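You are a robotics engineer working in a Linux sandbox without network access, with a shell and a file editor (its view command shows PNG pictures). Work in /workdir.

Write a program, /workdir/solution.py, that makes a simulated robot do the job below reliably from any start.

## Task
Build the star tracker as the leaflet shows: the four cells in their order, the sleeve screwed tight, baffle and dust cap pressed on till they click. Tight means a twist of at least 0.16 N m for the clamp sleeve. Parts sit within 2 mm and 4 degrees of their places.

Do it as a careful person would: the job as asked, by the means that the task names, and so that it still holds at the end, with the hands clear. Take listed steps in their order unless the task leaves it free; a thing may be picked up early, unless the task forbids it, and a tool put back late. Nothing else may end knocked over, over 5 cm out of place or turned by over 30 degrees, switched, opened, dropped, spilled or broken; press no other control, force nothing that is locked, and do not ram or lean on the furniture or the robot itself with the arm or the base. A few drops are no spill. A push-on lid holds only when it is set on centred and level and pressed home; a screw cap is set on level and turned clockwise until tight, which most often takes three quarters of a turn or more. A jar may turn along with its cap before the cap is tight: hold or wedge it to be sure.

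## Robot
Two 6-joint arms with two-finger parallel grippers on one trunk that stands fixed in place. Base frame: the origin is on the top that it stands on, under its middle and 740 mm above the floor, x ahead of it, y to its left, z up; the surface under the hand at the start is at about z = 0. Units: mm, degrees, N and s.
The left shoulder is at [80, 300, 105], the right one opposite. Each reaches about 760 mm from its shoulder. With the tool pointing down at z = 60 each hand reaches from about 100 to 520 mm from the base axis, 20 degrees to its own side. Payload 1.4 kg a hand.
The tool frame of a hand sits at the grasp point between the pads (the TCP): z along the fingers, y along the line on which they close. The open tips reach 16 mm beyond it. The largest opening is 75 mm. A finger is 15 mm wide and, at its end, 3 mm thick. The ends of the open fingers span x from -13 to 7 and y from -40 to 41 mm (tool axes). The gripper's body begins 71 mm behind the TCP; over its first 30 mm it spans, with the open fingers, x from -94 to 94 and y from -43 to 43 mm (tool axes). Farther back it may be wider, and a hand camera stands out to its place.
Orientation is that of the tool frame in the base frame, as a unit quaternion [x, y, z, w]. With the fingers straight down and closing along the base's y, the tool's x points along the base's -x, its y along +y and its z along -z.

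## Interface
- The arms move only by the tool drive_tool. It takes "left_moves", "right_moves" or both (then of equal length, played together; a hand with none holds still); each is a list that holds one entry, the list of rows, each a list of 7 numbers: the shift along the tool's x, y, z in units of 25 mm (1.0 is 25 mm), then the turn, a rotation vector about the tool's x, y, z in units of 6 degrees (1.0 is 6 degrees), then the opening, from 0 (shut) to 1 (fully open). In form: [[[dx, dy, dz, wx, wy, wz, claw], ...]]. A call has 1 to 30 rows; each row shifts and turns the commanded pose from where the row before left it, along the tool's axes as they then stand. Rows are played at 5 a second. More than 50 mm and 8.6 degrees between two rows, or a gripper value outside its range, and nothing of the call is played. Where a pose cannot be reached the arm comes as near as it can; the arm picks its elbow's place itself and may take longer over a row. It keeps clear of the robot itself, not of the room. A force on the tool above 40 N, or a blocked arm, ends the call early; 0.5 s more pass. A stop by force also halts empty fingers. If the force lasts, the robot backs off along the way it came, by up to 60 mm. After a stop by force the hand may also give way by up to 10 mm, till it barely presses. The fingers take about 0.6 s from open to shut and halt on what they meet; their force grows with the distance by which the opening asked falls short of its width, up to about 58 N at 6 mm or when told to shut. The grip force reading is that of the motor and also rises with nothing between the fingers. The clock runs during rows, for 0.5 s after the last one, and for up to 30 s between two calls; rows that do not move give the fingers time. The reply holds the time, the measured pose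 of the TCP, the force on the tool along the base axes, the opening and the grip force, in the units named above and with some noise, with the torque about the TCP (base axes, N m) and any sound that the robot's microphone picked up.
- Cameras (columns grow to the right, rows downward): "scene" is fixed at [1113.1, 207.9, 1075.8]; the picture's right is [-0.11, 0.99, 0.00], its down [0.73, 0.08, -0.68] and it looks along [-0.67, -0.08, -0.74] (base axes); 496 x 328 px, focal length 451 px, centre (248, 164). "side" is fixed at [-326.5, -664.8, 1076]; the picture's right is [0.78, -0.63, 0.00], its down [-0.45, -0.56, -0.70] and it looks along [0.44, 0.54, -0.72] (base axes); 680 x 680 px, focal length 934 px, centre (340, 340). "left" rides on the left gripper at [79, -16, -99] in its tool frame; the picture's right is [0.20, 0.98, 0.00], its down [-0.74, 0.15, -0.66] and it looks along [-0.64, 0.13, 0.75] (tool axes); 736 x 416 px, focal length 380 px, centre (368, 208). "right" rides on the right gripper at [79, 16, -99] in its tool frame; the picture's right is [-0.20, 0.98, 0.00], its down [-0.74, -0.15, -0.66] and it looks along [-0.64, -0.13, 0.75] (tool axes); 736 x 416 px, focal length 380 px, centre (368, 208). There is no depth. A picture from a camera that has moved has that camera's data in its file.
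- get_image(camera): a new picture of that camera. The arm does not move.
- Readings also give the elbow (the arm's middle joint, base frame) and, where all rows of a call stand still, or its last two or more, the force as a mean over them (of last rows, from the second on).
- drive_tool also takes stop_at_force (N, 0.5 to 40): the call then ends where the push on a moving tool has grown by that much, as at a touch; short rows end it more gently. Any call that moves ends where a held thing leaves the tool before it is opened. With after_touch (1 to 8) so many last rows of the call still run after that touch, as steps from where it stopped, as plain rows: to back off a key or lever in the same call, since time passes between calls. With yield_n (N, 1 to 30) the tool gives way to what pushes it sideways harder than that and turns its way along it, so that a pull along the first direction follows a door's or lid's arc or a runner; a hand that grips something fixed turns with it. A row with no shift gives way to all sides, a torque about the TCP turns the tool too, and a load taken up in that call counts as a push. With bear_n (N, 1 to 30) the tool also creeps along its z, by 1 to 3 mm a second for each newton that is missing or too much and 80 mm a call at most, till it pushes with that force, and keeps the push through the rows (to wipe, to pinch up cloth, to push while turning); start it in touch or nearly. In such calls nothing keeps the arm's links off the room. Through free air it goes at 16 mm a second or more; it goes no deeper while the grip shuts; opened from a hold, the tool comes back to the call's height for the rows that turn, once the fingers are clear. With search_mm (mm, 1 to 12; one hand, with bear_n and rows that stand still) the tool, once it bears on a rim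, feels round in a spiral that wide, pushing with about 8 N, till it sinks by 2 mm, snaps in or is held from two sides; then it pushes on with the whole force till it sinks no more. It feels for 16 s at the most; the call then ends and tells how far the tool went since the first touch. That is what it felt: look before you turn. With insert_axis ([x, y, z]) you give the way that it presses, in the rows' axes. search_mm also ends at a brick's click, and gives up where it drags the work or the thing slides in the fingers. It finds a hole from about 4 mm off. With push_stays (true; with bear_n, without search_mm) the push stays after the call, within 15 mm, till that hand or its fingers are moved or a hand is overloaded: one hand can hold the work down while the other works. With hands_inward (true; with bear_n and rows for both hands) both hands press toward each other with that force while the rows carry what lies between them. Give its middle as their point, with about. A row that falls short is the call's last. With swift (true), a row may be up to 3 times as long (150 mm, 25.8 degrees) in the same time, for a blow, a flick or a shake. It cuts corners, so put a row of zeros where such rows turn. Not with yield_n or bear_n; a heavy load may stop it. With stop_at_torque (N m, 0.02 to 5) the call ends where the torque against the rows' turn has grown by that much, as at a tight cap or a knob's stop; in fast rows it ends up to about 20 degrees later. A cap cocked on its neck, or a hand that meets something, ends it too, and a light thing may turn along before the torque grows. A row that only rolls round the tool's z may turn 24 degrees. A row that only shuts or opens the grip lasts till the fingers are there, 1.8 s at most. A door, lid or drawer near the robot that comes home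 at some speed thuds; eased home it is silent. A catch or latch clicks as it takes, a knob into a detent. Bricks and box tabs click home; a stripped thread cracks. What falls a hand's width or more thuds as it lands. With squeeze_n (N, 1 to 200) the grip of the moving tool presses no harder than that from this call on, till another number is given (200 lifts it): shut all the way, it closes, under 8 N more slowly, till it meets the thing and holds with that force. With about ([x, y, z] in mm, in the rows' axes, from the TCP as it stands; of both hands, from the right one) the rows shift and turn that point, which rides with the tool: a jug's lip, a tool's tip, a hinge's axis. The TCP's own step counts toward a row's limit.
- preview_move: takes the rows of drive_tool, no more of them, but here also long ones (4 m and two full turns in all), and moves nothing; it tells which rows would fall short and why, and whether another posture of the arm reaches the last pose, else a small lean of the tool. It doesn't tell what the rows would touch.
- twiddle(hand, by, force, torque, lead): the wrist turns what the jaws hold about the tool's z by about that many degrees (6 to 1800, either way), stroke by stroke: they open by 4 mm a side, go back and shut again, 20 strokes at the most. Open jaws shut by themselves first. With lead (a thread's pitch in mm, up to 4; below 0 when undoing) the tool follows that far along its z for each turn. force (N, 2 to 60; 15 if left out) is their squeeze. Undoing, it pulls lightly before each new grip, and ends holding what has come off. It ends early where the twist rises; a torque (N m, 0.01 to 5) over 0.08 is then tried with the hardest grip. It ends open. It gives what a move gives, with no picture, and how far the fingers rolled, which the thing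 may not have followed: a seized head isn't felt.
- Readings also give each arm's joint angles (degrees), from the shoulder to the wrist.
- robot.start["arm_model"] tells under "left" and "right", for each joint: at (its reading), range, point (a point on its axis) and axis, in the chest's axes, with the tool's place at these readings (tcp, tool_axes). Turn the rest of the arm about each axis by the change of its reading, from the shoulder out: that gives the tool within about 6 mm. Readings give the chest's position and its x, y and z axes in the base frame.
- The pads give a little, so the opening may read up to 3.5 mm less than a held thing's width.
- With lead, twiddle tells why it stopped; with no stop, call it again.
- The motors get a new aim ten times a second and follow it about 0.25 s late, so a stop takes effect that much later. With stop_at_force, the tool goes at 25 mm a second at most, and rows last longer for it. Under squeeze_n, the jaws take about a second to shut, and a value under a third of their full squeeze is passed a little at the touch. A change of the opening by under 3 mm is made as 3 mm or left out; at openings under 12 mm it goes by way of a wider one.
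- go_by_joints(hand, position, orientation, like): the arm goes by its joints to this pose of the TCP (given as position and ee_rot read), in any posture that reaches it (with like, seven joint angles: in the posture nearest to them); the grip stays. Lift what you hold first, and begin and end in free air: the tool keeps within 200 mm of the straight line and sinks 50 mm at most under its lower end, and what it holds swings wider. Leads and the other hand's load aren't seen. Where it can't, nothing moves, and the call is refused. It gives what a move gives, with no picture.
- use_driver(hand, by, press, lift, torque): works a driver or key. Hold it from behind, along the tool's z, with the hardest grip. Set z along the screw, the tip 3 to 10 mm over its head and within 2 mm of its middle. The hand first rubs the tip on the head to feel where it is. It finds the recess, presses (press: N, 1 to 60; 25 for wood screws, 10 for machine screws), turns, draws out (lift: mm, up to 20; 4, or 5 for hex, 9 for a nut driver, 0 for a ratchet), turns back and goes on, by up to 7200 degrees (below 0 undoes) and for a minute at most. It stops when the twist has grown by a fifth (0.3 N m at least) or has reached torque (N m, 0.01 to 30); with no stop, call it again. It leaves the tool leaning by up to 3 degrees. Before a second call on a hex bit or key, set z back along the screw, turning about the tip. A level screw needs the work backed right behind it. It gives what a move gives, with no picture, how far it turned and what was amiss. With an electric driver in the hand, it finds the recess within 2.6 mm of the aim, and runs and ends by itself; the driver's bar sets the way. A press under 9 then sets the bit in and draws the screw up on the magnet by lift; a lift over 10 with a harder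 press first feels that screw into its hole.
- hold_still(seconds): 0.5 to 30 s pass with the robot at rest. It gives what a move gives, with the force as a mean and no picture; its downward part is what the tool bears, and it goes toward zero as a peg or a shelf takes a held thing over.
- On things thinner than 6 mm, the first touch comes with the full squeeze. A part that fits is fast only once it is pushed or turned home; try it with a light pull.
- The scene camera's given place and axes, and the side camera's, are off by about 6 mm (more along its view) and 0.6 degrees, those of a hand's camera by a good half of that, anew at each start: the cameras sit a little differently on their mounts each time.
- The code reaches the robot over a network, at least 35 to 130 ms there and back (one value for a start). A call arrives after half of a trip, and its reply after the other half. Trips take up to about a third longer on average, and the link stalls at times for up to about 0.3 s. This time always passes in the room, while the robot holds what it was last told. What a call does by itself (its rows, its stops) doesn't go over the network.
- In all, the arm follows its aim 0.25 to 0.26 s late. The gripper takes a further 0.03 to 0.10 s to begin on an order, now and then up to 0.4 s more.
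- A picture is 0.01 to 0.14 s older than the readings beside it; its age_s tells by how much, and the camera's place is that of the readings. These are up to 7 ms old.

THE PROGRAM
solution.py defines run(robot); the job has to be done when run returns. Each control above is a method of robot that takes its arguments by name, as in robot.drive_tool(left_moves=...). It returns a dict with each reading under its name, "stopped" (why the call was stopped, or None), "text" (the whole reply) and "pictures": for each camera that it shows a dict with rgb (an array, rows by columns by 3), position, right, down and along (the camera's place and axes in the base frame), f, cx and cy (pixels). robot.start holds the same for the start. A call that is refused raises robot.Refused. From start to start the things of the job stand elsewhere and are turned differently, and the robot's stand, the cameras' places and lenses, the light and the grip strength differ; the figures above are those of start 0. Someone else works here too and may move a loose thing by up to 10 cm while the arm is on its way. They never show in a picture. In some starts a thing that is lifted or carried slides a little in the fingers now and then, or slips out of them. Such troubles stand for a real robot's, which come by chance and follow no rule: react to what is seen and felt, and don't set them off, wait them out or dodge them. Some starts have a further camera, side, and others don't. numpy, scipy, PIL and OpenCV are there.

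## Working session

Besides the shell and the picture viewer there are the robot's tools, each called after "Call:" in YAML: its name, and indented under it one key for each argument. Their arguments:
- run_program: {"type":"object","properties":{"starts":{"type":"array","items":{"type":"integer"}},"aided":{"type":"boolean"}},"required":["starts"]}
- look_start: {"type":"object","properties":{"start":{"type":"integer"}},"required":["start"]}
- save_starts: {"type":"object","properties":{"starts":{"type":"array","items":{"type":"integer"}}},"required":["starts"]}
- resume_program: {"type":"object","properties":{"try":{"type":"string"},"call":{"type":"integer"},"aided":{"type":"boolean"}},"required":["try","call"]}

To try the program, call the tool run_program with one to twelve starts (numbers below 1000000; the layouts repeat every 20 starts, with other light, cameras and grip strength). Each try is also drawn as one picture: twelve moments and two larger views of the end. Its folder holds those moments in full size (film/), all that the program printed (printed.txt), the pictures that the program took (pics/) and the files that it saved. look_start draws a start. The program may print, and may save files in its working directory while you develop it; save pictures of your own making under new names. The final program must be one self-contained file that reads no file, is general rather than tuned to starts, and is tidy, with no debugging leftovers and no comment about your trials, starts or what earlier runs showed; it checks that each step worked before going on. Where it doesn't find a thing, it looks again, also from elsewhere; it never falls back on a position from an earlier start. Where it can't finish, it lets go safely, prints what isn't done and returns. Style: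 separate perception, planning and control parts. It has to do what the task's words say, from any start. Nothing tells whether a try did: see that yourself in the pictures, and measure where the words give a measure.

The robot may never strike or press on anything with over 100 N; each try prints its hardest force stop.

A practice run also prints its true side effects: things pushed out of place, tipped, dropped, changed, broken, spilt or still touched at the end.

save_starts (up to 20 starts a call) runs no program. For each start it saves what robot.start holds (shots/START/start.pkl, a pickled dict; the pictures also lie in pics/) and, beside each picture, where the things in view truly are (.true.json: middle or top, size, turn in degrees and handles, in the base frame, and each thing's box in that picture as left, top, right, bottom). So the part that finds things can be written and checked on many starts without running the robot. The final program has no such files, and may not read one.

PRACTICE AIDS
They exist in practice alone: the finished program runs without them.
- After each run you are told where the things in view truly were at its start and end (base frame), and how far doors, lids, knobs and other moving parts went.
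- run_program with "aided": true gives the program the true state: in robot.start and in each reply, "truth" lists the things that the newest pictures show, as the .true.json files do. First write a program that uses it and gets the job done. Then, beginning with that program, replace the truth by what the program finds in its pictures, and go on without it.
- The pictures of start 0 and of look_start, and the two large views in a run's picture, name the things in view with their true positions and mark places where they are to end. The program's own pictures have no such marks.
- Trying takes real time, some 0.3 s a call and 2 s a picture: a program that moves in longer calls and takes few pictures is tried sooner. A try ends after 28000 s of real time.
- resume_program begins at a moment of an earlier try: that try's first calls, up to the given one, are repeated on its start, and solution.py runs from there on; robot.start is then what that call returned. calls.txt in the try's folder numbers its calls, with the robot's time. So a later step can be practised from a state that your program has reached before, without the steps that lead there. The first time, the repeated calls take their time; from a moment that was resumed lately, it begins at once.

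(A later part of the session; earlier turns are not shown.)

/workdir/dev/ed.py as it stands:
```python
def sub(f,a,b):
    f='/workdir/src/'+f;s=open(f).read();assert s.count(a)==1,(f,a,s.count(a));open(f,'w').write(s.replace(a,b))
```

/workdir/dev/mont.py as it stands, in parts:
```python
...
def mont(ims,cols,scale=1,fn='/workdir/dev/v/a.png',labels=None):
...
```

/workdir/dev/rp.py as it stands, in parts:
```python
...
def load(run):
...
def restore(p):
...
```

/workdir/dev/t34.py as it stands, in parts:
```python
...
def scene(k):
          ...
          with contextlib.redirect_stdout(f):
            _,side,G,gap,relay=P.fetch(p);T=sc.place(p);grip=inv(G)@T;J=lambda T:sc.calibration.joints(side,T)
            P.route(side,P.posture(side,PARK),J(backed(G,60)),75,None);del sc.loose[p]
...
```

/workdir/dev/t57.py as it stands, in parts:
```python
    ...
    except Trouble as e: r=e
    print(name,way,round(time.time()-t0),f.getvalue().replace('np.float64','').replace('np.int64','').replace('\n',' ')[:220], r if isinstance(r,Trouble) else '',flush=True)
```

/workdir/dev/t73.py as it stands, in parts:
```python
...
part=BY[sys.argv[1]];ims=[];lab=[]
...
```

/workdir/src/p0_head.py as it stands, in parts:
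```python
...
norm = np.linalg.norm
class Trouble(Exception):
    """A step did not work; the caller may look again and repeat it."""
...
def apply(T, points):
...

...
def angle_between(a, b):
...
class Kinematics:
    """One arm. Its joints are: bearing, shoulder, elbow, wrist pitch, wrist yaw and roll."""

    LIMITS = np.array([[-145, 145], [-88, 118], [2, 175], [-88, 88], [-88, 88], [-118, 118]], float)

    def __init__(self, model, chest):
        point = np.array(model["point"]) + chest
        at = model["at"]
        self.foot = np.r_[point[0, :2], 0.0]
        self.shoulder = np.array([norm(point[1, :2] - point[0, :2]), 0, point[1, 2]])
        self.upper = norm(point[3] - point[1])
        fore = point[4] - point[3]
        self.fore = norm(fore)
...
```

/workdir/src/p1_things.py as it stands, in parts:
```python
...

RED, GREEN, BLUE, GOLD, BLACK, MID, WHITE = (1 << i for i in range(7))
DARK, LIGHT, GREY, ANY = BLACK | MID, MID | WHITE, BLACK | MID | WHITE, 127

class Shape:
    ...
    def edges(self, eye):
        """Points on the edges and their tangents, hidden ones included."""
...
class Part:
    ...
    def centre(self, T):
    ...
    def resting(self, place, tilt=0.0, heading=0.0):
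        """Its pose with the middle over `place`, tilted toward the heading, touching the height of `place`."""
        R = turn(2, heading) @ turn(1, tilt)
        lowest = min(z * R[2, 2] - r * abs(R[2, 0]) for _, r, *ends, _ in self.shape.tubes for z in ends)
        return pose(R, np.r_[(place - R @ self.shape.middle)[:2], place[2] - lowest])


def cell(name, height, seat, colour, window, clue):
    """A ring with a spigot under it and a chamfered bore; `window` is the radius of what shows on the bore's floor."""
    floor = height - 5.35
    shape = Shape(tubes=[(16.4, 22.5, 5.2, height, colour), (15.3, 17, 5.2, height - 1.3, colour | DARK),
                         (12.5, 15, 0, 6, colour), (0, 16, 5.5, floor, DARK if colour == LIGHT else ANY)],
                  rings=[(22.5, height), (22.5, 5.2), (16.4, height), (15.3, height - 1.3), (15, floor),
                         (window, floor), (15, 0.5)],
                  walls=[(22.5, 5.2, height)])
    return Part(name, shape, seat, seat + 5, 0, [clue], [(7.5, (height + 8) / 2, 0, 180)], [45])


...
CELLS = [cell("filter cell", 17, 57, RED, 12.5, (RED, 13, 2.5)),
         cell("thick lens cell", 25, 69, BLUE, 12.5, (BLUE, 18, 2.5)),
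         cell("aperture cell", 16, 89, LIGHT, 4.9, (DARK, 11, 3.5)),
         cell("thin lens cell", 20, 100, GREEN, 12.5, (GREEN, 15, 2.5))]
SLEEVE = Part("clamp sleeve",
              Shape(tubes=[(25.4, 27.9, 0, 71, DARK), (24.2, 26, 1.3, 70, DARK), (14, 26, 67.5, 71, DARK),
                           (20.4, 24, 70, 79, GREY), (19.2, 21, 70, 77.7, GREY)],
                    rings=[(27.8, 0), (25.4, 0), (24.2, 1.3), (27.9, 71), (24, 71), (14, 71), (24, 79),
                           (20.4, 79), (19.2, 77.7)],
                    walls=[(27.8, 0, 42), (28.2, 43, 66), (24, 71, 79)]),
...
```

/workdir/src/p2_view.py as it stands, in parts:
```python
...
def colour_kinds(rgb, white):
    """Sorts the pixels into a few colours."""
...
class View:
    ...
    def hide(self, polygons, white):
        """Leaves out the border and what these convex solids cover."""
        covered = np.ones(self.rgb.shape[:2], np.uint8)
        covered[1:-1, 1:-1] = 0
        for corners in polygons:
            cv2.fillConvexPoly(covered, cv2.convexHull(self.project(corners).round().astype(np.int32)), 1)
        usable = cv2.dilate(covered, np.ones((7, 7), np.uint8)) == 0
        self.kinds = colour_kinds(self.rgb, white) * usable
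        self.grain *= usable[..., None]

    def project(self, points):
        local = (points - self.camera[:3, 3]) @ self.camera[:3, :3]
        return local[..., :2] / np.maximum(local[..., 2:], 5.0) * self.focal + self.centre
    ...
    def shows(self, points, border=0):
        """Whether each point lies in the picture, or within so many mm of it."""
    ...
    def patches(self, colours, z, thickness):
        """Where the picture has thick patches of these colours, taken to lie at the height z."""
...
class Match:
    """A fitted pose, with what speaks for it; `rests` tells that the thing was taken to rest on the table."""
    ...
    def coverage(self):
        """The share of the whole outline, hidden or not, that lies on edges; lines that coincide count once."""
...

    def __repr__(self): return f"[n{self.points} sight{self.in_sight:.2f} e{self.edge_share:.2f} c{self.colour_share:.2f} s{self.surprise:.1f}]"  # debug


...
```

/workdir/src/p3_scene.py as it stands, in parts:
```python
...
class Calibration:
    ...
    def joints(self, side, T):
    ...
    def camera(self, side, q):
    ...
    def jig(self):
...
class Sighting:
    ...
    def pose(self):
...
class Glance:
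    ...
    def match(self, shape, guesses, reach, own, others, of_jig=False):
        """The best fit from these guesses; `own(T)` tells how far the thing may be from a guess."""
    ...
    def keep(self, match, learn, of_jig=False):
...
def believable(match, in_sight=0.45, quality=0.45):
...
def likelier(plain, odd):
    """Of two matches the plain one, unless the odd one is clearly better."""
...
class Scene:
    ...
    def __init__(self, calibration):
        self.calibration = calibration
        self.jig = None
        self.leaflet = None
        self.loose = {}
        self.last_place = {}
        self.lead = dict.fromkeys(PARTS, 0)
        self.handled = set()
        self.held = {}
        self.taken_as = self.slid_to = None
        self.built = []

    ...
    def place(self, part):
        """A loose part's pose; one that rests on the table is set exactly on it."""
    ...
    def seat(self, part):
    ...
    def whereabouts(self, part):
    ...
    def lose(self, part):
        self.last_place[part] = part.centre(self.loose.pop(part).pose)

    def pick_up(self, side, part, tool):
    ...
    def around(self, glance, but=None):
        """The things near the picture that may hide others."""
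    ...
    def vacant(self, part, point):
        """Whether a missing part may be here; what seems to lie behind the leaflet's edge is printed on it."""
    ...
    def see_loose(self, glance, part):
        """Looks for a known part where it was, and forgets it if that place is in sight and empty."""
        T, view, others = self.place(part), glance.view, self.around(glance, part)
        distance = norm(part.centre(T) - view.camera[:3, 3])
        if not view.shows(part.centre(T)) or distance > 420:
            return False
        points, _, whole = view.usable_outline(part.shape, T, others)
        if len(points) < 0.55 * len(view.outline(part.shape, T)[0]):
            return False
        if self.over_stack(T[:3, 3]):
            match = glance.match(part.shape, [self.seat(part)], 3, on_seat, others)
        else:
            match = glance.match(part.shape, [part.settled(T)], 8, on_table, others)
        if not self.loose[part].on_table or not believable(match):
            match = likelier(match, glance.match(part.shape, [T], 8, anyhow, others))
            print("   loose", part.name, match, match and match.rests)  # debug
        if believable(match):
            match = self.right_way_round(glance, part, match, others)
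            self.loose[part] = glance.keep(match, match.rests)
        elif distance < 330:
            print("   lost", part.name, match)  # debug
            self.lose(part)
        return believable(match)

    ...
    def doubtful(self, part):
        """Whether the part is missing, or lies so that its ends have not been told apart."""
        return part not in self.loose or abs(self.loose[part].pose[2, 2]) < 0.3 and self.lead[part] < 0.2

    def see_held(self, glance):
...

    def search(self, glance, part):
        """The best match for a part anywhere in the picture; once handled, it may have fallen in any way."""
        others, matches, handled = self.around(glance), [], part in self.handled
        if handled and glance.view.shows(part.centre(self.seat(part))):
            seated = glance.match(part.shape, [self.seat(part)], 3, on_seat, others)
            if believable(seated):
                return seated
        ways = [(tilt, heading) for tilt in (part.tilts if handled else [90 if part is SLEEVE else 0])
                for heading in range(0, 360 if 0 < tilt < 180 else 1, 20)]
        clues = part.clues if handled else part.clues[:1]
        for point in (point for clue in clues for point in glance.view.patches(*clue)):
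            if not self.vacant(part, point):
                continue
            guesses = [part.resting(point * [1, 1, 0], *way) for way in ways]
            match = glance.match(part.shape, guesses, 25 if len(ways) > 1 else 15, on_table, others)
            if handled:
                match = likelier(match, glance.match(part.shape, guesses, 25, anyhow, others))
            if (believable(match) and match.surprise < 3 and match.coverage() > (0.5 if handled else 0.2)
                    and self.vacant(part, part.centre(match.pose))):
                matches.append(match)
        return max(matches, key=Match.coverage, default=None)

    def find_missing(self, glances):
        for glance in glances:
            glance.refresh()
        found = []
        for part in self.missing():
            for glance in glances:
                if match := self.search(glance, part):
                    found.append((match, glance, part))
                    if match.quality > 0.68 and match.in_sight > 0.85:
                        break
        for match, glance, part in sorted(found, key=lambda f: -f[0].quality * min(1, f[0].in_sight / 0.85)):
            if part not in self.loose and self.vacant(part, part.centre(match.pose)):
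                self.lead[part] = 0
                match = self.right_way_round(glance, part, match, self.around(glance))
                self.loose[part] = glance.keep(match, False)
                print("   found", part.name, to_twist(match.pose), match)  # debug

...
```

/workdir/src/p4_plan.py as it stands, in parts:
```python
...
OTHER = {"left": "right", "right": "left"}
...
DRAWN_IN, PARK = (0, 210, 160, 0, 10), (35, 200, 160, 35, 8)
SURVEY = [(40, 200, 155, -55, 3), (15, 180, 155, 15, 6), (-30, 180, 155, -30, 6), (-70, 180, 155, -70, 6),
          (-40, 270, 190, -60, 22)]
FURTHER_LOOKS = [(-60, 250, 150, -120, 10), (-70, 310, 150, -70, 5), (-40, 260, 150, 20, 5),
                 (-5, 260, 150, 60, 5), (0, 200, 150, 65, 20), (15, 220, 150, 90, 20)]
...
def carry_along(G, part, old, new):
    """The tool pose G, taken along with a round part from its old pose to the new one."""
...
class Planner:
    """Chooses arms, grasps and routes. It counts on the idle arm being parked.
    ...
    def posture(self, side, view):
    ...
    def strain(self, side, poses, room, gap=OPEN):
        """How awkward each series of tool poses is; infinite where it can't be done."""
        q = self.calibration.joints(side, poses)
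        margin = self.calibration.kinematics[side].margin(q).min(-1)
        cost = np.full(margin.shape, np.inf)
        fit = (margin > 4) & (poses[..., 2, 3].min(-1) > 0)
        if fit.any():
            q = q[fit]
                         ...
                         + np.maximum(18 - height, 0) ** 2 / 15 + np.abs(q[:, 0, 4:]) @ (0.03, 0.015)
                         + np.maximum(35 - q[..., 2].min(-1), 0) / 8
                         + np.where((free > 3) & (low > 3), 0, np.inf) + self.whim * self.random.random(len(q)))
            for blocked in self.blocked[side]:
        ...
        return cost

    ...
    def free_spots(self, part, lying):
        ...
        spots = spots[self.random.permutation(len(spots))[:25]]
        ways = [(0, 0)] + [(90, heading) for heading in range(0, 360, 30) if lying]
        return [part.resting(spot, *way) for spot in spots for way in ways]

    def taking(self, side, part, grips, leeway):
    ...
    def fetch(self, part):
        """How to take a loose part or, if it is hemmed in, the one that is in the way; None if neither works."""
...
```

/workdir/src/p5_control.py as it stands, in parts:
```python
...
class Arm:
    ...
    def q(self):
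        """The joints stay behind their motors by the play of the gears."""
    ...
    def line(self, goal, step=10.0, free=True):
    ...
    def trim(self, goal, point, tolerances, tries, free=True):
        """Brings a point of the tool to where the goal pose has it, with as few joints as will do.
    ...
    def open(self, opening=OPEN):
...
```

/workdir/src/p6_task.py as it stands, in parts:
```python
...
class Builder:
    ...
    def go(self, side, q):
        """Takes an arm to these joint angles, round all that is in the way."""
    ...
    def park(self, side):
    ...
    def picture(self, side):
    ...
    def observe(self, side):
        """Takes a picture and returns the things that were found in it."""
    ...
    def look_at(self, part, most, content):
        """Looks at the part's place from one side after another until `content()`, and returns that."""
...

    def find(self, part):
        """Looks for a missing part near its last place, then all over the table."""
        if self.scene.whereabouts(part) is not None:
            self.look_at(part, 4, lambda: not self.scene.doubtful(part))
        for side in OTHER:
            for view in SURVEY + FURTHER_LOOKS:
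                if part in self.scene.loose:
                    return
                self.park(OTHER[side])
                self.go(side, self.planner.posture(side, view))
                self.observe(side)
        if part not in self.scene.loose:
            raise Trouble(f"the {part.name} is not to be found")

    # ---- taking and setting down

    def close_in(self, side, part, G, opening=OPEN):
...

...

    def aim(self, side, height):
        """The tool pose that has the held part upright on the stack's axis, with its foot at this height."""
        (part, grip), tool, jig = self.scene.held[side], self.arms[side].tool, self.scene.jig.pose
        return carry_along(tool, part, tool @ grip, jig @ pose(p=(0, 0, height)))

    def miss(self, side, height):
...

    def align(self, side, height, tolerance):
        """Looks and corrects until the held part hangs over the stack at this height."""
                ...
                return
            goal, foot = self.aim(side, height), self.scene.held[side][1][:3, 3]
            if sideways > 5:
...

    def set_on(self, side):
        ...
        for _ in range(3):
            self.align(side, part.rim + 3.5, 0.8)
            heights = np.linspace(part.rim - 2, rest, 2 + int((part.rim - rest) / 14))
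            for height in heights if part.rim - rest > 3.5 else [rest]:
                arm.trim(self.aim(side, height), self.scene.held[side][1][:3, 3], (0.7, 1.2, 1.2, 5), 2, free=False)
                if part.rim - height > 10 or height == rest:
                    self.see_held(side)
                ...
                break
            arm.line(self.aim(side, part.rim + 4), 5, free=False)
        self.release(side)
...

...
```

View /workdir/dev/v/a.png

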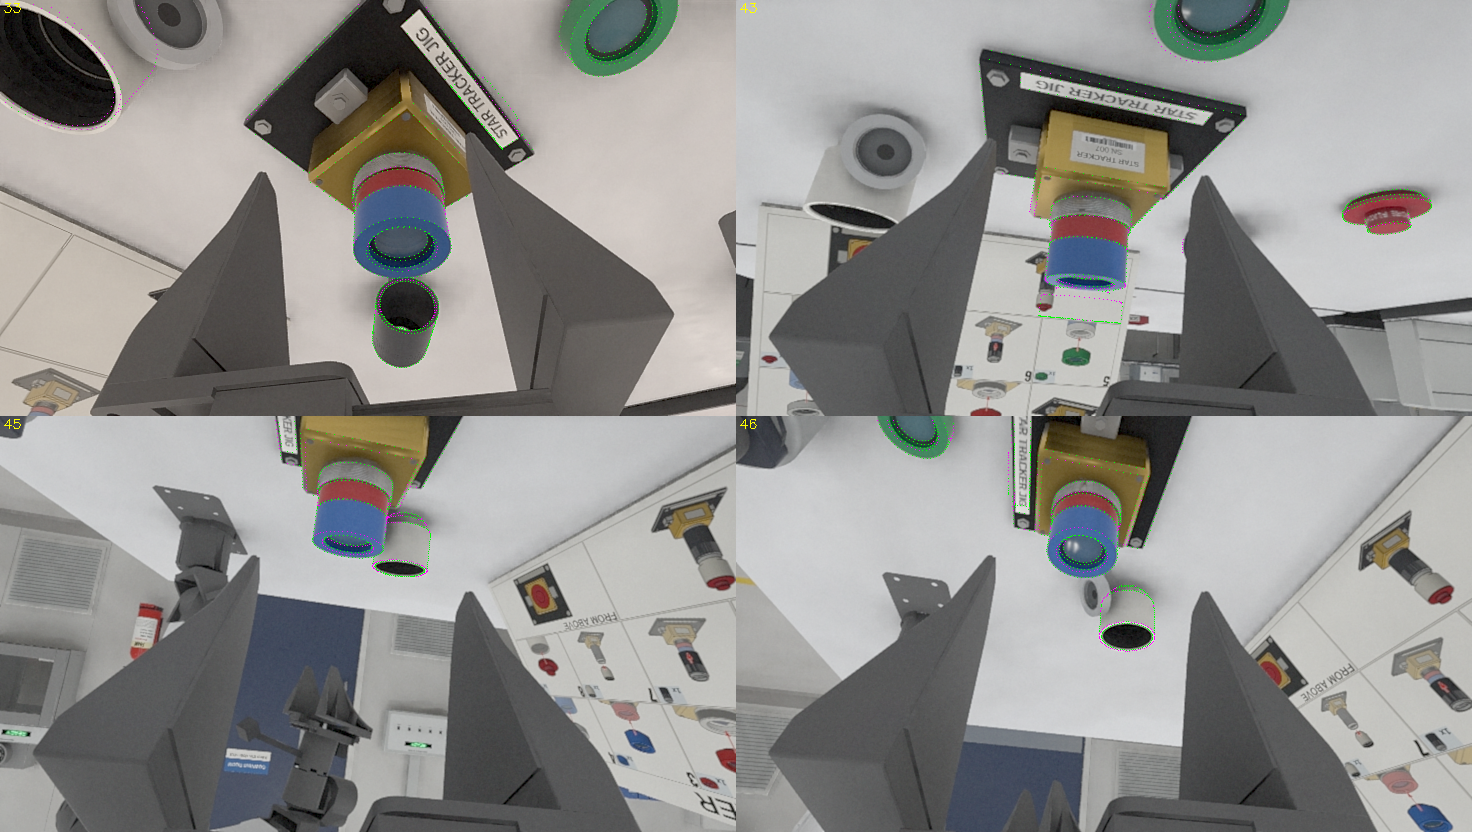

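```bash
cd /workdir/dev; cat > /tmp/e1.py <<'E'
import sys;sys.path.insert(0,'/workdir/dev')
from ed import sub
sub('p1_things.py','''RED, GREEN, BLUE, GOLD, BLACK, MID, WHITE = (1 << i for i in range(7))
''','''# Kinds of pixels: their colour, and whether they are rich in edges.
RED, GREEN, BLUE, GOLD, BLACK, MID, WHITE, BUSY = (1 << i for i in range(8))
''')
sub('p1_things.py','''def cell(name, height, seat, colour, window, clue):''','''def cell(name, height, seat, colour, window, *clues):''')
sub('p1_things.py','''seat + 5, 0, [clue], [''','''seat + 5, 0, clues, [''')
sub('p1_things.py','''                         (12.5, 15, 0, 6, colour), (0, 16''','''                         (0 if colour == LIGHT else 12.5, 15, 0, 6, colour), (0, 16''')
sub('p1_things.py','''4.9, (DARK, 11, 3.5)),''','''4.9, (DARK, 11, 3.5), (BUSY, 11, 4)),''')
sub('p2_view.py','''        self.kinds = colour_kinds(self.rgb, white) * usable
        self.grain *= usable[..., None]
''','''        self.grain *= usable[..., None]
        busy = cv2.GaussianBlur(norm(self.grain, axis=2), (0, 0), 4) > 0.2
        self.kinds = (colour_kinds(self.rgb, white) | np.uint8(BUSY) * busy) * usable
''')
E
python3 /tmp/e1.py; export OMP_NUM_THREADS=1 OPENBLAS_NUM_THREADS=1; cat > t74.py <<'E'
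from rp import *
ims=[];part=CELLS[2]
for run,idx in [('033_start88',[31,32,34]),('033_start95',[43])]:
  P=load(run)
  for i in idx:
    sc,g=restore(P[i]);v=g.view;print(v.kinds.dtype,v.faint);im=v.rgb.copy();im[(v.kinds&BUSY)>0,2]=40;sc.handled.add(part);sc.loose.pop(part,None)
    for p in v.patches(BUSY,11,4): cv2.circle(im,tuple(v.project(p).astype(int).tolist()),4,(255,0,0) if sc.vacant(part,p) else (0,0,255),-1)
    ims.append(im)
mont(ims,2)
E
python3 t74.py
```

```text
uint8 0.008
uint8 0.008
uint8 0.008986173
uint8 0.008
```

View /workdir/dev/v/a.png

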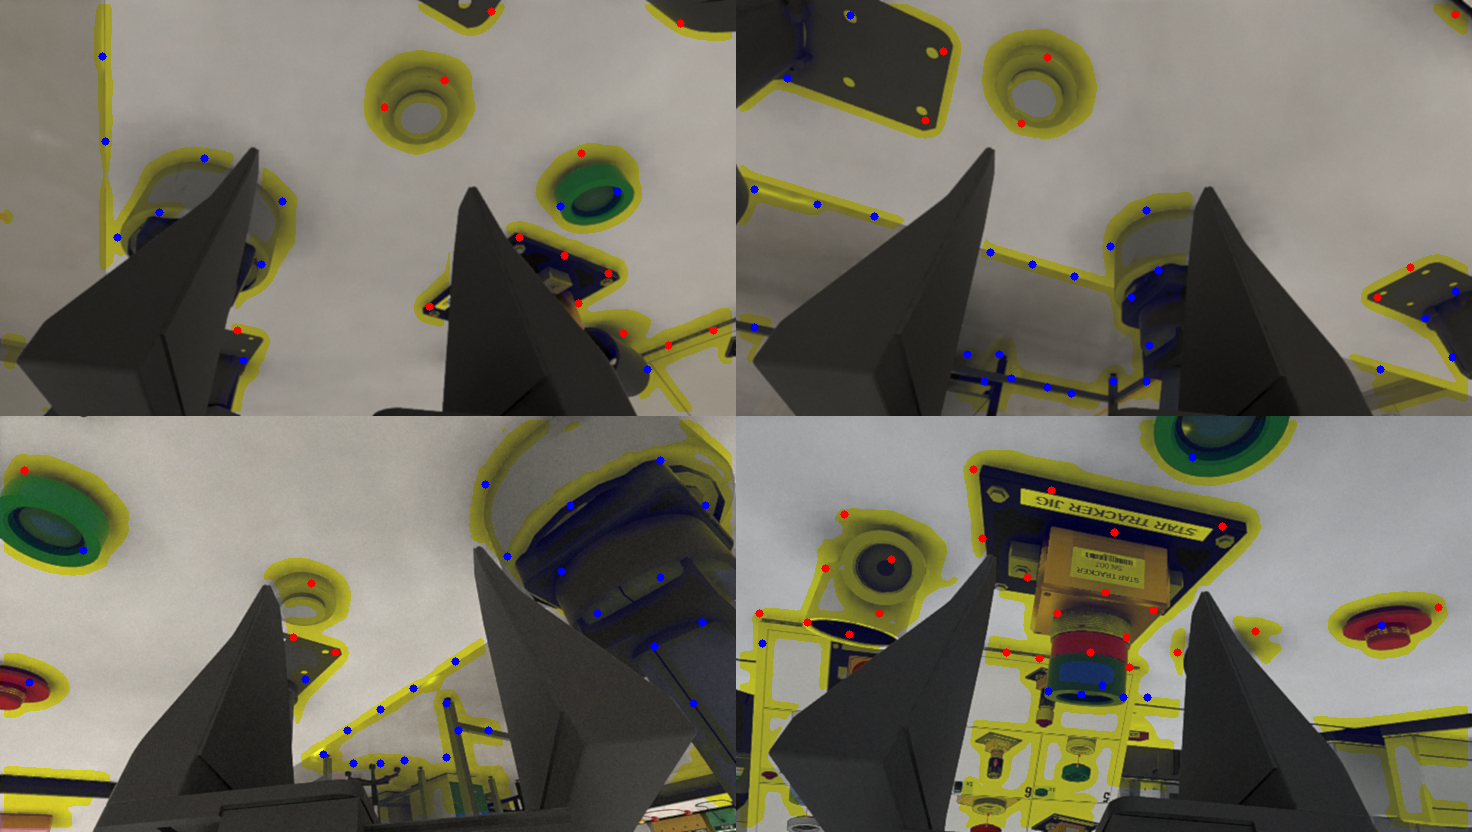

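```bash
cd /workdir/dev; cat > /tmp/e1.py <<'E'
import sys;sys.path.insert(0,'/workdir/dev')
from ed import sub
sub('p1_things.py','''# Kinds of pixels: their colour, and whether they are rich in edges.
''','''# Kinds of pixels: their colour, and whether they are both light and rich in edges.
''')
sub('p1_things.py','''(BUSY, 11, 4)''','''(BUSY, 11, 6)''')
sub('p2_view.py','''        busy = cv2.GaussianBlur(norm(self.grain, axis=2), (0, 0), 4) > 0.2
        self.kinds = (colour_kinds(self.rgb, white) | np.uint8(BUSY) * busy) * usable
''','''        self.kinds = colour_kinds(self.rgb, white) * usable
        self.kinds[(self.kinds & LIGHT > 0) & (cv2.GaussianBlur(norm(self.grain, axis=2), (0, 0), 4) > 0.2)] |= BUSY
''')
sub('p2_view.py','''    def __repr__(self)''','''    def edge_on(self):
        """Whether a round thing is seen square from the side, where any pair of straight lines looks like it."""
        sight = apply(self.pose, self.shape.middle) - self.view.camera[:3, 3]
        return abs(angle_between(sight, self.pose[:3, 2]) - 90) < 15

    def __repr__(self)''')
s=open('/workdir/src/p3_scene.py').read()
a=s.index('    def search(self, glance, part):');b=s.index('    def find_missing(self, glances):')
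s=s[:a]+'''    def search(self, glance, part):
        """The best match for a part anywhere in the picture."""
        if part in self.handled:
            return self.search_fallen(glance, part)
        others, matches = self.around(glance), []
        for point in self.spots(glance, part, part.clues[:1]):
            guesses = part.restings(point, [90 if part is SLEEVE else 0], 20)
            matches.append(glance.match(part.shape, guesses, 25 if part is SLEEVE else 15, on_table, others))
        return self.clearest(part, matches, 0.2)

    def search_fallen(self, glance, part):
        """The same for a part that has been in a hand: it may be on the stack, lie in any way or lean on something."""
        others, matches = self.around(glance), []
        if glance.view.shows(part.centre(self.seat(part))):
            seated = glance.match(part.shape, [self.seat(part)], 3, on_seat, others)
            if believable(seated) and not seated.edge_on():
                return seated
        for point in self.spots(glance, part, part.clues):
            resting = glance.match(part.shape, part.restings(point, part.tilts, 20), 25, on_table, others)
            leaning = glance.match(part.shape, part.restings(point, range(0, 181, 30), 30), 25, anyhow, others)
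            matches.append(likelier(resting, leaning))
        return self.clearest(part, [match for match in matches if match and not match.edge_on()], 0.5)

    def spots(self, glance, part, clues):
        return [point for clue in clues for point in glance.view.patches(*clue) if self.vacant(part, point)]

    def clearest(self, part, matches, coverage):
        matches = [match for match in matches if believable(match) and match.surprise < 3
                   and match.coverage() > coverage and self.vacant(part, part.centre(match.pose))]
        return max(matches, key=Match.coverage, default=None)

'''+s[b:]
open('/workdir/src/p3_scene.py','w').write(s)
sub('p1_things.py','''        return pose(R, np.r_[(place - R @ self.shape.middle)[:2], place[2] - lowest])
''','''        return pose(R, np.r_[(place - R @ self.shape.middle)[:2], place[2] - lowest])

    def restings(self, point, tilts, step):
        """Its poses on the table under the point, at these tilts and at headings `step` apart."""
        return [self.resting(point * [1, 1, 0], tilt, heading)
                for tilt in tilts for heading in range(0, 360 if 0 < tilt < 180 else 1, step)]
''')
sub('p4_plan.py','''        ways = [(0, 0)] + [(90, heading) for heading in range(0, 360, 30) if lying]
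        return [part.resting(spot, *way) for spot in spots for way in ways]
''','''        return [T for spot in spots for T in part.restings(spot, (0, 90) if lying else (0,), 30)]
''')
sub('p3_scene.py','''        self.handled = set()
''','''        self.handled, self.unconfirmed = set(), set()
''')
sub('p3_scene.py','''        self.last_place[part] = part.centre(self.loose.pop(part).pose)
''','''        place = part.centre(self.loose.pop(part).pose)
        if part not in self.unconfirmed:
            self.last_place[part] = place
''')
sub('p3_scene.py','''            self.loose[part] = glance.keep(match, match.rests)
''','''            self.loose[part] = glance.keep(match, match.rests)
            if not match.edge_on():
                self.unconfirmed.discard(part)
''')
sub('p3_scene.py','''        """Whether the part is missing, or lies so that its ends have not been told apart."""
        return part not in self.loose or abs(self.loose[part].pose[2, 2]) < 0.3 and self.lead[part] < 0.2
''','''        """Whether the part is missing, was seen but once since it fell, or lies with its ends not told apart."""
        return (part not in self.loose or part in self.unconfirmed
                or abs(self.loose[part].pose[2, 2]) < 0.3 and self.lead[part] < 0.2)
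''')
sub('p3_scene.py','''                self.lead[part] = 0
''','''                self.lead[part] = 0
                self.unconfirmed |= {part} & self.handled
''')
s=open('/workdir/src/p6_task.py').read()
a=s.index('    def find(self, part):');b=s.index('    # ---- taking and setting down')
s=s[:a]+'''    def find(self, part):
        """Looks for a missing part near its last place, then all over the table."""
        def confirmed():
            return self.look_at(part, 5, lambda: not self.scene.doubtful(part)) or part in self.scene.loose

        if self.scene.whereabouts(part) is not None and confirmed():
            return
        for side in OTHER:
            for view in SURVEY + FURTHER_LOOKS:
                self.park(OTHER[side])
                self.go(side, self.planner.posture(side, view))
                if part in self.observe(side) and confirmed():
                    return
        raise Trouble(f"the {part.name} is not to be found")

'''+s[b:]
open('/workdir/src/p6_task.py','w').write(s)
E
python3 /tmp/e1.py; export OMP_NUM_THREADS=1 OPENBLAS_NUM_THREADS=1; time python3 t73.py "aperture cell" "[('033_start88',[31,32,33,34,37,40,47,52]),('033_start95',[33,35,43,46])]"
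```

```text
Still running in the background as job /tmp/bash_jobs.1000/d61730c46054 (pid 9199).
```

View /workdir/dev/v/a.png

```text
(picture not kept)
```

```bash
J=/tmp/bash_jobs.1000/d61730c46054; cat $J/rc $J/stdout $J/stderr; ps aux | grep "python3 t" | head -3
```

```text
0
033_start88 31 [ 90. 153.   8.] 180 | ([n128 sight1.00 e0.85 c1.00 s1.0], np.float64(0.85), array([ 88.5, 152.1,   7.7]), 180, True)
033_start88 32 [ 90. 153.   8.] 180 | ([n128 sight1.00 e0.74 c0.99 s1.0], np.float64(0.78), array([ 89.9, 149.8,   7.6]), 180, True)
033_start88 33 [ 90. 153.   8.] 180 | ([n128 sight1.00 e0.79 c1.00 s1.0], np.float64(0.79), array([ 87.5, 152.9,   7.7]), 180, True)
033_start88 34 [ 90. 153.   8.] 180 | ([n88 sight0.73 e0.86 c0.99 s2.6], np.float64(0.69), array([ 88.8, 152.2,   7.5]), 180, True)
033_start88 37 [ 90. 153.   8.] 180 | None
033_start88 40 [ 90. 153.   8.] 180 | None
033_start88 47 [ 90. 153.   8.] 180 | ([n120 sight1.00 e0.83 c0.99 s1.1], np.float64(0.89), array([ 89.2, 151.5,   7.6]), 180, True)
033_start88 52 [ 90. 153.   8.] 180 | None
033_start95 33 [ 256. -159.   21.] 62 | None
033_start95 35 [ 256. -159.   21.] 62 | ([n202 sight1.00 e0.87 c1.00 s2.1], np.float64(0.85), array([ 262.2, -159.3,   21.4]), 63, False)
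033_start95 43 [ 256. -159.   21.] 62 | ([n215 sight1.00 e0.79 c1.00 s1.6], np.float64(0.83), array([ 261. , -159.9,   20.8]), 61, False)
033_start95 46 [ 256. -159.   21.] 62 | ([n180 sight1.00 e0.71 c0.99 s1.5], np.float64(0.67), array([ 261.1, -160.5,   20.2]), 63, False)

real	10m47.327s
user	10m41.175s
sys	0m1.237s
agent     9335  0.0  0.0   4320  2680 ?        S    02:17   0:00 grep python3 t
```

```bash
cd /workdir/dev; cat > /tmp/e1.py <<'E'
import sys;sys.path.insert(0,'/workdir/dev')
from ed import sub
sub('p3_scene.py','''        for point in self.spots(glance, part, part.clues):
            resting = glance.match(part.shape, part.restings(point, part.tilts, 20), 25, on_table, others)
            leaning = glance.match(part.shape, part.restings(point, range(0, 181, 30), 30), 25, anyhow, others)
            matches.append(likelier(resting, leaning))
        return self.clearest(part, [match for match in matches if match and not match.edge_on()], 0.5)

    def spots(self, glance, part, clues):
        return [point for clue in clues for point in glance.view.patches(*clue) if self.vacant(part, point)]
''','''        for point in self.spots(glance, part, part.clues):
            resting = glance.match(part.shape, part.restings(point, part.tilts, 20), 25, on_table, others)
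            leaning = glance.match(part.shape, part.restings(point, range(0, 181, 30), 30), 25, anyhow, others)
            matches += [match for match in [likelier(resting, leaning)] if match and not match.edge_on()]
            if self.clearest(part, matches[-1:], 0.75):
                break
        return self.clearest(part, matches, 0.5)

    def spots(self, glance, part, clues):
        """The places that the clues point to, the nearest to the part's last place first."""
        points = [point for clue in clues for point in glance.view.patches(*clue) if self.vacant(part, point)]
        return sorted(points, key=lambda point: norm(point - self.last_place.get(part, point)))
''')
sub('p0_head.py','''    LIMITS = np.array([[-145, 145], [-88, 118], [2, 175], [-88, 88], [-88, 88], [-118, 118]], float)
''','''    # The ranges end short of the straight elbow and the locked wrist, where small moves need great turns of the joints.
    LIMITS = np.array([[-145, 145], [-88, 118], [36, 175], [-85, 85], [-82, 82], [-118, 118]], float)
''')
sub('p4_plan.py','''                         + np.maximum(35 - q[..., 2].min(-1), 0) / 8
''','')
sub('p6_task.py','''    def aim(self, side, height):
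        """The tool pose that has the held part upright on the stack's axis, with its foot at this height."""
        (part, grip), tool, jig = self.scene.held[side], self.arms[side].tool, self.scene.jig.pose
        return carry_along(tool, part, tool @ grip, jig @ pose(p=(0, 0, height)))
''','''    def aim(self, side, G, height):
        """The tool pose, headed like G, that has the held part upright on the stack's axis at this height."""
        part, grip = self.scene.held[side]
        return carry_along(G, part, G @ grip, self.scene.jig.pose @ pose(p=(0, 0, height)))
''')
sub('p6_task.py','''def align(self, side, height, tolerance):''','''def align(self, side, G, height, tolerance):''')
sub('p6_task.py','''goal, foot = self.aim(side, height), self''','''goal, foot = self.aim(side, G, height), self''')
sub('p6_task.py','''self.align(side, part.rim + 3.5, 0.8)''','''self.align(side, G, part.rim + 3.5, 0.8)''')
sub('p6_task.py','''                arm.trim(self.aim(side, height), self.scene.held[side][1][:3, 3], (0.7, 1.2, 1.2, 5), 2, free=False)
''','''                foot = self.scene.held[side][1][:3, 3]
                arm.trim(self.aim(side, G, height), foot, (0.7, 1.2, 1.2, 5), 2, free=False)
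''')
sub('p6_task.py','''arm.line(self.aim(side, part.rim + 4), 5, free=False)''','''arm.line(self.aim(side, G, part.rim + 4), 5, free=False)''')
E
python3 /tmp/e1.py; export OMP_NUM_THREADS=1 OPENBLAS_NUM_THREADS=1; sed -i 's/_,side,G,gap,relay=P.fetch(p);/F=P.fetch(p)\n            if not F: raise Trouble("NONE")\n            _,side,G,gap,relay=F;/' t34.py; python3 t34.py 0 > /tmp/a0 & python3 t34.py 1 > /tmp/a1; wait; sort -n /tmp/a0 /tmp/a1; python3 - <<'E'
import sys;sys.path[:0]=['/workdir/dev','/workdir/src']
from t34 import *
np.set_printoptions(precision=0,suppress=True)
sc=scene(0);P=Planner(sc,{"left":[],"right":[]})
for v in [DRAWN_IN,PARK]+SURVEY+FURTHER_LOOKS: print(P.posture('left',v))
E
```

```text
 0 6s l20@42 r1@21 l1@21 r1@28 r44@-91R(l1) l1@28(l2) l1@35(l4)
 1 2s l5@21 r0@14 r1@28 r1@21 l13@-49(r2) l1@28(r3) l2@35(r4)
 2 2s r5@14 r3@14 l1@21 l14@35 r13@-49(r2) r2@28(r3) r3@35(r4)
 3 6s r4@14 r21@-28 r2@21 r1@21 l45@-98R(r2) r1@28(r2) r2@42(r4)
 4 2s r5@14 r18@-21 r1@21 r1@21 l20@63(r2) r1@28(r2) r2@42(r4)
 5 6s r4@14 l3@35 l1@21 r1@21 linf@105R(r2) r1@28(r3) r1@35(r4)
 6 8s r4@14 r0@14 r0@21 r1@21 linf@-49R(r2) rinf@-7R(r2) r5@35(r4)
 7 7s r13@0 r0@14 r2@21 r2@21 r28@70(r2) r1@28(r2) r2@42(r4)
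 8 6s l4@14 l0@14 l3@28 r1@21 rinf@84R(l2) r1@28(l3) l3@35(l4)
 9 7s l5@21 r0@21 r1@21 r1@21 r70@56nR(r2) r2@28(r3) r4@42(r4)
10 6s r5@14 r1@28 l1@21 r1@21 r26@-70(l2) r1@28(l3) l2@35(l4)
11 6s r4@14 r1@21 l1@21 r1@21 rinf@98R(l2) l1@28(l3) l3@35(l4)
12 1s r4@14 l1@21 l1@21 r1@21 l13@56(r2) r1@28(r3) l3@35(r4)
13 6s r4@14 l2@21 r1@21 r1@21 linf@98R(r2) r1@28(r3) l2@35(r4)
14 2s r5@14 r0@14 l2@28 r33@14 l13@63(r2) r4@35(r3) l1@35(r4)
15 2s r13@-7 r1@28 r1@21 l11@35n l18@63(r2) r1@28(r3) r1@35(r4)
16 1s l4@14 l0@14 l3@21 r1@21 l13@-49(l2) r2@28(l3) l1@35(l4)
17 2s r5@14 l1@21 r1@21 r2@21 l19@-70(r2) r1@28(r3) r2@35(r4)
18 7s r4@14 r1@28 r1@21 r1@21 l25@70(r2) r1@28(r2) r2@42(r4)
19 2s r4@14 r0@14 r1@35 r2@21 r14@-49(r2) l27@49(r2) r2@42(r4)
[  0. -13. 107.  76.   0.   0.]
[ 35. -13. 107.  78.  -0.   0.]
[ 30. -15. 110.  85.  -3.  85.]
[ 15. -15. 110.  79.   0.  -0.]
[-30. -15. 110.  79.  -0.  -0.]
[-70. -15. 110.  79.   0.  -0.]
[-38.  -9.  98.  70.  -8.  20.]
[-63.  -4. 102.  77.  -8.  57.]
[-70.  14.  83.  78.   0.   0.]
[-35.   0.  98.  79.   4. -55.]
[  1.  -0.  98.  79.   4. -59.]
[ -4. -19. 113.  78.  19. -68.]
[ 11. -13. 109.  80.  20. -78.]
```

```bash
cd /workdir/dev; export OMP_NUM_THREADS=1 OPENBLAS_NUM_THREADS=1; head -5 common.py; cat t61.py; echo ----; cat t63.py; cat > t75.py <<'E'
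import sys
from t34 import *
import io,contextlib
np.set_printoptions(precision=0,suppress=True,linewidth=200)
new=Kinematics.LIMITS.copy();old=np.array([[-145,145],[-88,118],[2,175],[-88,88],[-88,88],[-118,118]],float)
for k in eval(sys.argv[1]):
  for L_ in (old,new):
    Kinematics.LIMITS=L_;sc=scene(k);P=Planner(sc,{"left":[],"right":[]})
    for b in CELLS: del sc.loose[b];sc.built.append(b)
    f=io.StringIO()
    with contextlib.redirect_stdout(f): r=P.fetch(SLEEVE)
    print(k,sc.whereabouts(SLEEVE),f.getvalue().replace('np.float64','').replace('np.int64','').replace('\n',' ')[18:230],flush=True)
E
python3 t75.py "[0,3,9,7]" > /tmp/a0 & python3 t75.py "[10,18,4,17]" > /tmp/a1; wait; cat /tmp/a0 /tmp/a1
```

```text
import sys,pickle,time,glob;sys.path[:0]=['/workdir/dev','/workdir/src']
from p2_view import *
from mont import pics,mont
np.set_printoptions(suppress=True,linewidth=190,precision=2)
u,_,vt=np.linalg.svd(np.array([[.2032,-.7388,-.6425],[.9791,.1541,.1324],[.0012,-.656,.7547]]))
from t34 import *
import io,contextlib
def solid(sc,P,part):
    R=P.room('left',part);R.balls=np.array([[0,0,2000.,1]])
    R.boxes[:2]=[(b[0],(-36,-100,0),(36,100,6)) for b in R.boxes[:2]]
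    R.boxes[-1]=(R.boxes[-1][0],(0,-210,0),(150,210,315));return R
def gap(R,T): return R.distance(apply(T,np.array([[r*np.cos(a),r*np.sin(a),z] for r,z in((28,0),(28,18),(28,36),(28,54),(28,71),(24,79)) for a in np.arange(0,6.28,.4)]))).min()
def case(seed):
    rng=np.random.default_rng(seed);k=seed%20;sc=scene(k);P=Planner(sc,{"left":[],"right":[]})
    for b in CELLS: del sc.loose[b];sc.built.append(b)
    R=solid(sc,P,SLEEVE);c0=SLEEVE.centre(sc.place(SLEEVE))*[1,1,0]
    while 1:
        c=c0+turn(2,rng.uniform(0,360))@[rng.uniform(50,100),0,0];yaw=YAW[k]+rng.uniform(-10,10)
        if gap(R,SLEEVE.resting(c,90,yaw))>22: break
    d=rng.exponential(45);way=np.sign((c-c0)@turn(2,yaw)[:,1]);veer=rng.uniform(-.6,.6);hit=False
    for _ in range(int(d/2)):
        c2=c+2*way*turn(2,yaw)[:,1];y2=yaw+2*veer
        if gap(R,SLEEVE.resting(c2,90,y2))<0: hit=True;break
        c,yaw=c2,y2
    sc.loose[SLEEVE]=S(SLEEVE.resting(c,90,yaw))
    near={'baffle':norm(c-BAFFLE.centre(sc.place(BAFFLE))*[1,1,0])-29,'cap':norm(c-CAP.centre(sc.place(CAP))*[1,1,0])-29,'jig':norm(c-sc.calibration.jig()[:3,3])-70,'mast':norm(c)-55,'leaf':(-apply(inv(sc.leaflet),c)[0] if abs(apply(inv(sc.leaflet),c)[1])<240 else 999),'foot':norm(np.maximum(np.abs(np.abs(c)-[60,300,0])-[36,100,0],0))}
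    w=min(near,key=near.get);return sc,P,c,hit,w,near[w]
if __name__=='__main__':
  for seed in range(int(sys.argv[1]),int(sys.argv[2]),2):
    sc,P,c,hit,w,d=case(seed);grips=grasps(SLEEVE)
    take=min(P.taking(side,SLEEVE,grips,P.room(side,SLEEVE))[0].min() for side in OTHER)
    print(seed,c[:2].round(),'hit' if hit else '-',w,round(d),round(take,1) if np.isfinite(take) else 'INF',flush=True)
----
from t61 import *
n=0
for seed in range(int(sys.argv[1]),600,2):
    rng=np.random.default_rng(seed);k=seed//2%20;sc=scene(k);P=Planner(sc,{"left":[],"right":[]});p=rng.choice([p for p in PARTS if p is not SLEEVE])
    for b in PARTS[:PARTS.index(p)]: del sc.loose[b];sc.built.append(b)
    R=solid(sc,P,p);c0=p.centre(sc.place(p))*[1,1,0]
    while 1:
        c=c0+turn(2,rng.uniform(0,360))@[rng.uniform(50,100),0,0]
        if R.distance((c+[0,0,3])[None])[0]>p.radius+12: break
    sc.loose[p]=S(p.resting(c));f=io.StringIO();n+=1
    P.free_spots=lambda *a,f=P.free_spots:f(*a)[:6]
    try:
        with contextlib.redirect_stdout(f): r=P.fetch(p)
        if r.part is not p or f.getvalue().count('fetch')>1: print(k,p.name[:6],c[:2].round(),'hard',r.part.name[:6],end='; ')
    except Trouble: print(k,p.name[:6],c[:2].round(),'NO',end='; ',flush=True)
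print(n)
0 [146.  56.  28.]  ((44.28798654624197), 'right', (45)) 0    relay ((34.16839824575636), 'right', (32)) [ 420. -300.   28. -127.    0.  127.]    angle -91 75.0 [  82.   21.  102.   56.   -0. -108.] 
0 [146.  56.  28.]  ((44.28798654624197), 'right', (45)) 0    relay ((34.57858265164757), 'right', (32)) [ 420. -300.   28. -127.    0.  127.]    angle -91 75.0 [  82.   21.  102.   56.   -0. -108.] 
3 [190. -64.  28.]  ((44.74458279494379), 'left', (5)) 0    relay ((40.275881870160795), 'left', (31)) [400. 294.  28.  91.  52. -91.]    angle -98 75.0 [-80.  31.  90.  56.  16.  38.] 
3 [190. -64.  28.]  ((44.74458279494379), 'left', (5)) 0    relay ((40.393085007808295), 'left', (31)) [330. 294.  28.  91.  52. -91.]    angle -98 75.0 [-80.  31.  90.  56.  16.  38.] 
9 [366. -91.  28.]  ((70.39925322018075), 'right', (76)) 0    relay ((55.118003948208965), 'right', (76)) [205. 180.   0.   0.   0.   0.]    angle 56 67.8 [ 12.  22. 115.  45.  37. 113.] 
9 [366. -91.  28.]  ((70.39925322018075), 'right', (76)) 0    relay ((55.23094544785825), 'right', (76)) [205. 180.   0.   0.   0.   0.]    angle 56 67.8 [ 12.  22. 115.  45.  37. 113.] 
7 [273. -49.  28.]  ((24.592491910517126), 'right', (44)) 0    relay ((24.592491910517126), 'right', (44)) False    angle 70 75.0 [36. 29. 96. 66. 17. 56.] 
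7 [273. -49.  28.]  ((28.21814285231463), 'right', (44)) 0    relay ((28.21814285231463), 'right', (44)) False    angle 70 75.0 [36. 29. 96. 66. 17. 56.] 
10 [407. -79.  28.]  ((24.359249913619507), 'right', (35)) 0    relay ((24.359249913619507), 'right', (35)) False    angle -70 75.0 [ 30.  28.  92.  49.  17. -55.] 
10 [407. -79.  28.]  ((25.922604495181027), 'right', (35)) 0    relay ((25.922604495181027), 'right', (35)) False    angle -70 75.0 [ 30.  28.  92.  49.  17. -55.] 
18 [412.  60.  28.]  ((24.96054303653201), 'left', (44)) 0    relay ((24.96054303653201), 'left', (44)) False    angle 70 75.0 [-21.  37.  85.  54. -25. -63.] 
18 [412.  60.  28.]  ((24.96054303653201), 'left', (44)) 0    relay ((24.96054303653201), 'left', (44)) False    angle 70 75.0 [-21.  37.  85.  54. -25. -63.] 
4 [244. -76.  28.]  ((19.87165326631256), 'left', (16)) 0    angle 63 75.0 [-50.  36.  88.  53. -31. -63.] 
4 [244. -76.  28.]  ((19.87165326631256), 'left', (16)) 0    angle 63 75.0 [-50.  36.  88.  53. -31. -63.] 
17 [289. 215.  28.]  ((18.56271503833646), 'left', (35)) 0    angle -70 75.0 [-20. -11. 138.  33.   0.  -1.] 
17 [289. 215.  28.]  ((18.765623926105132), 'left', (35)) 0    angle -70 75.0 [-20. -11. 138.  33.   0.  -1.] 
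```

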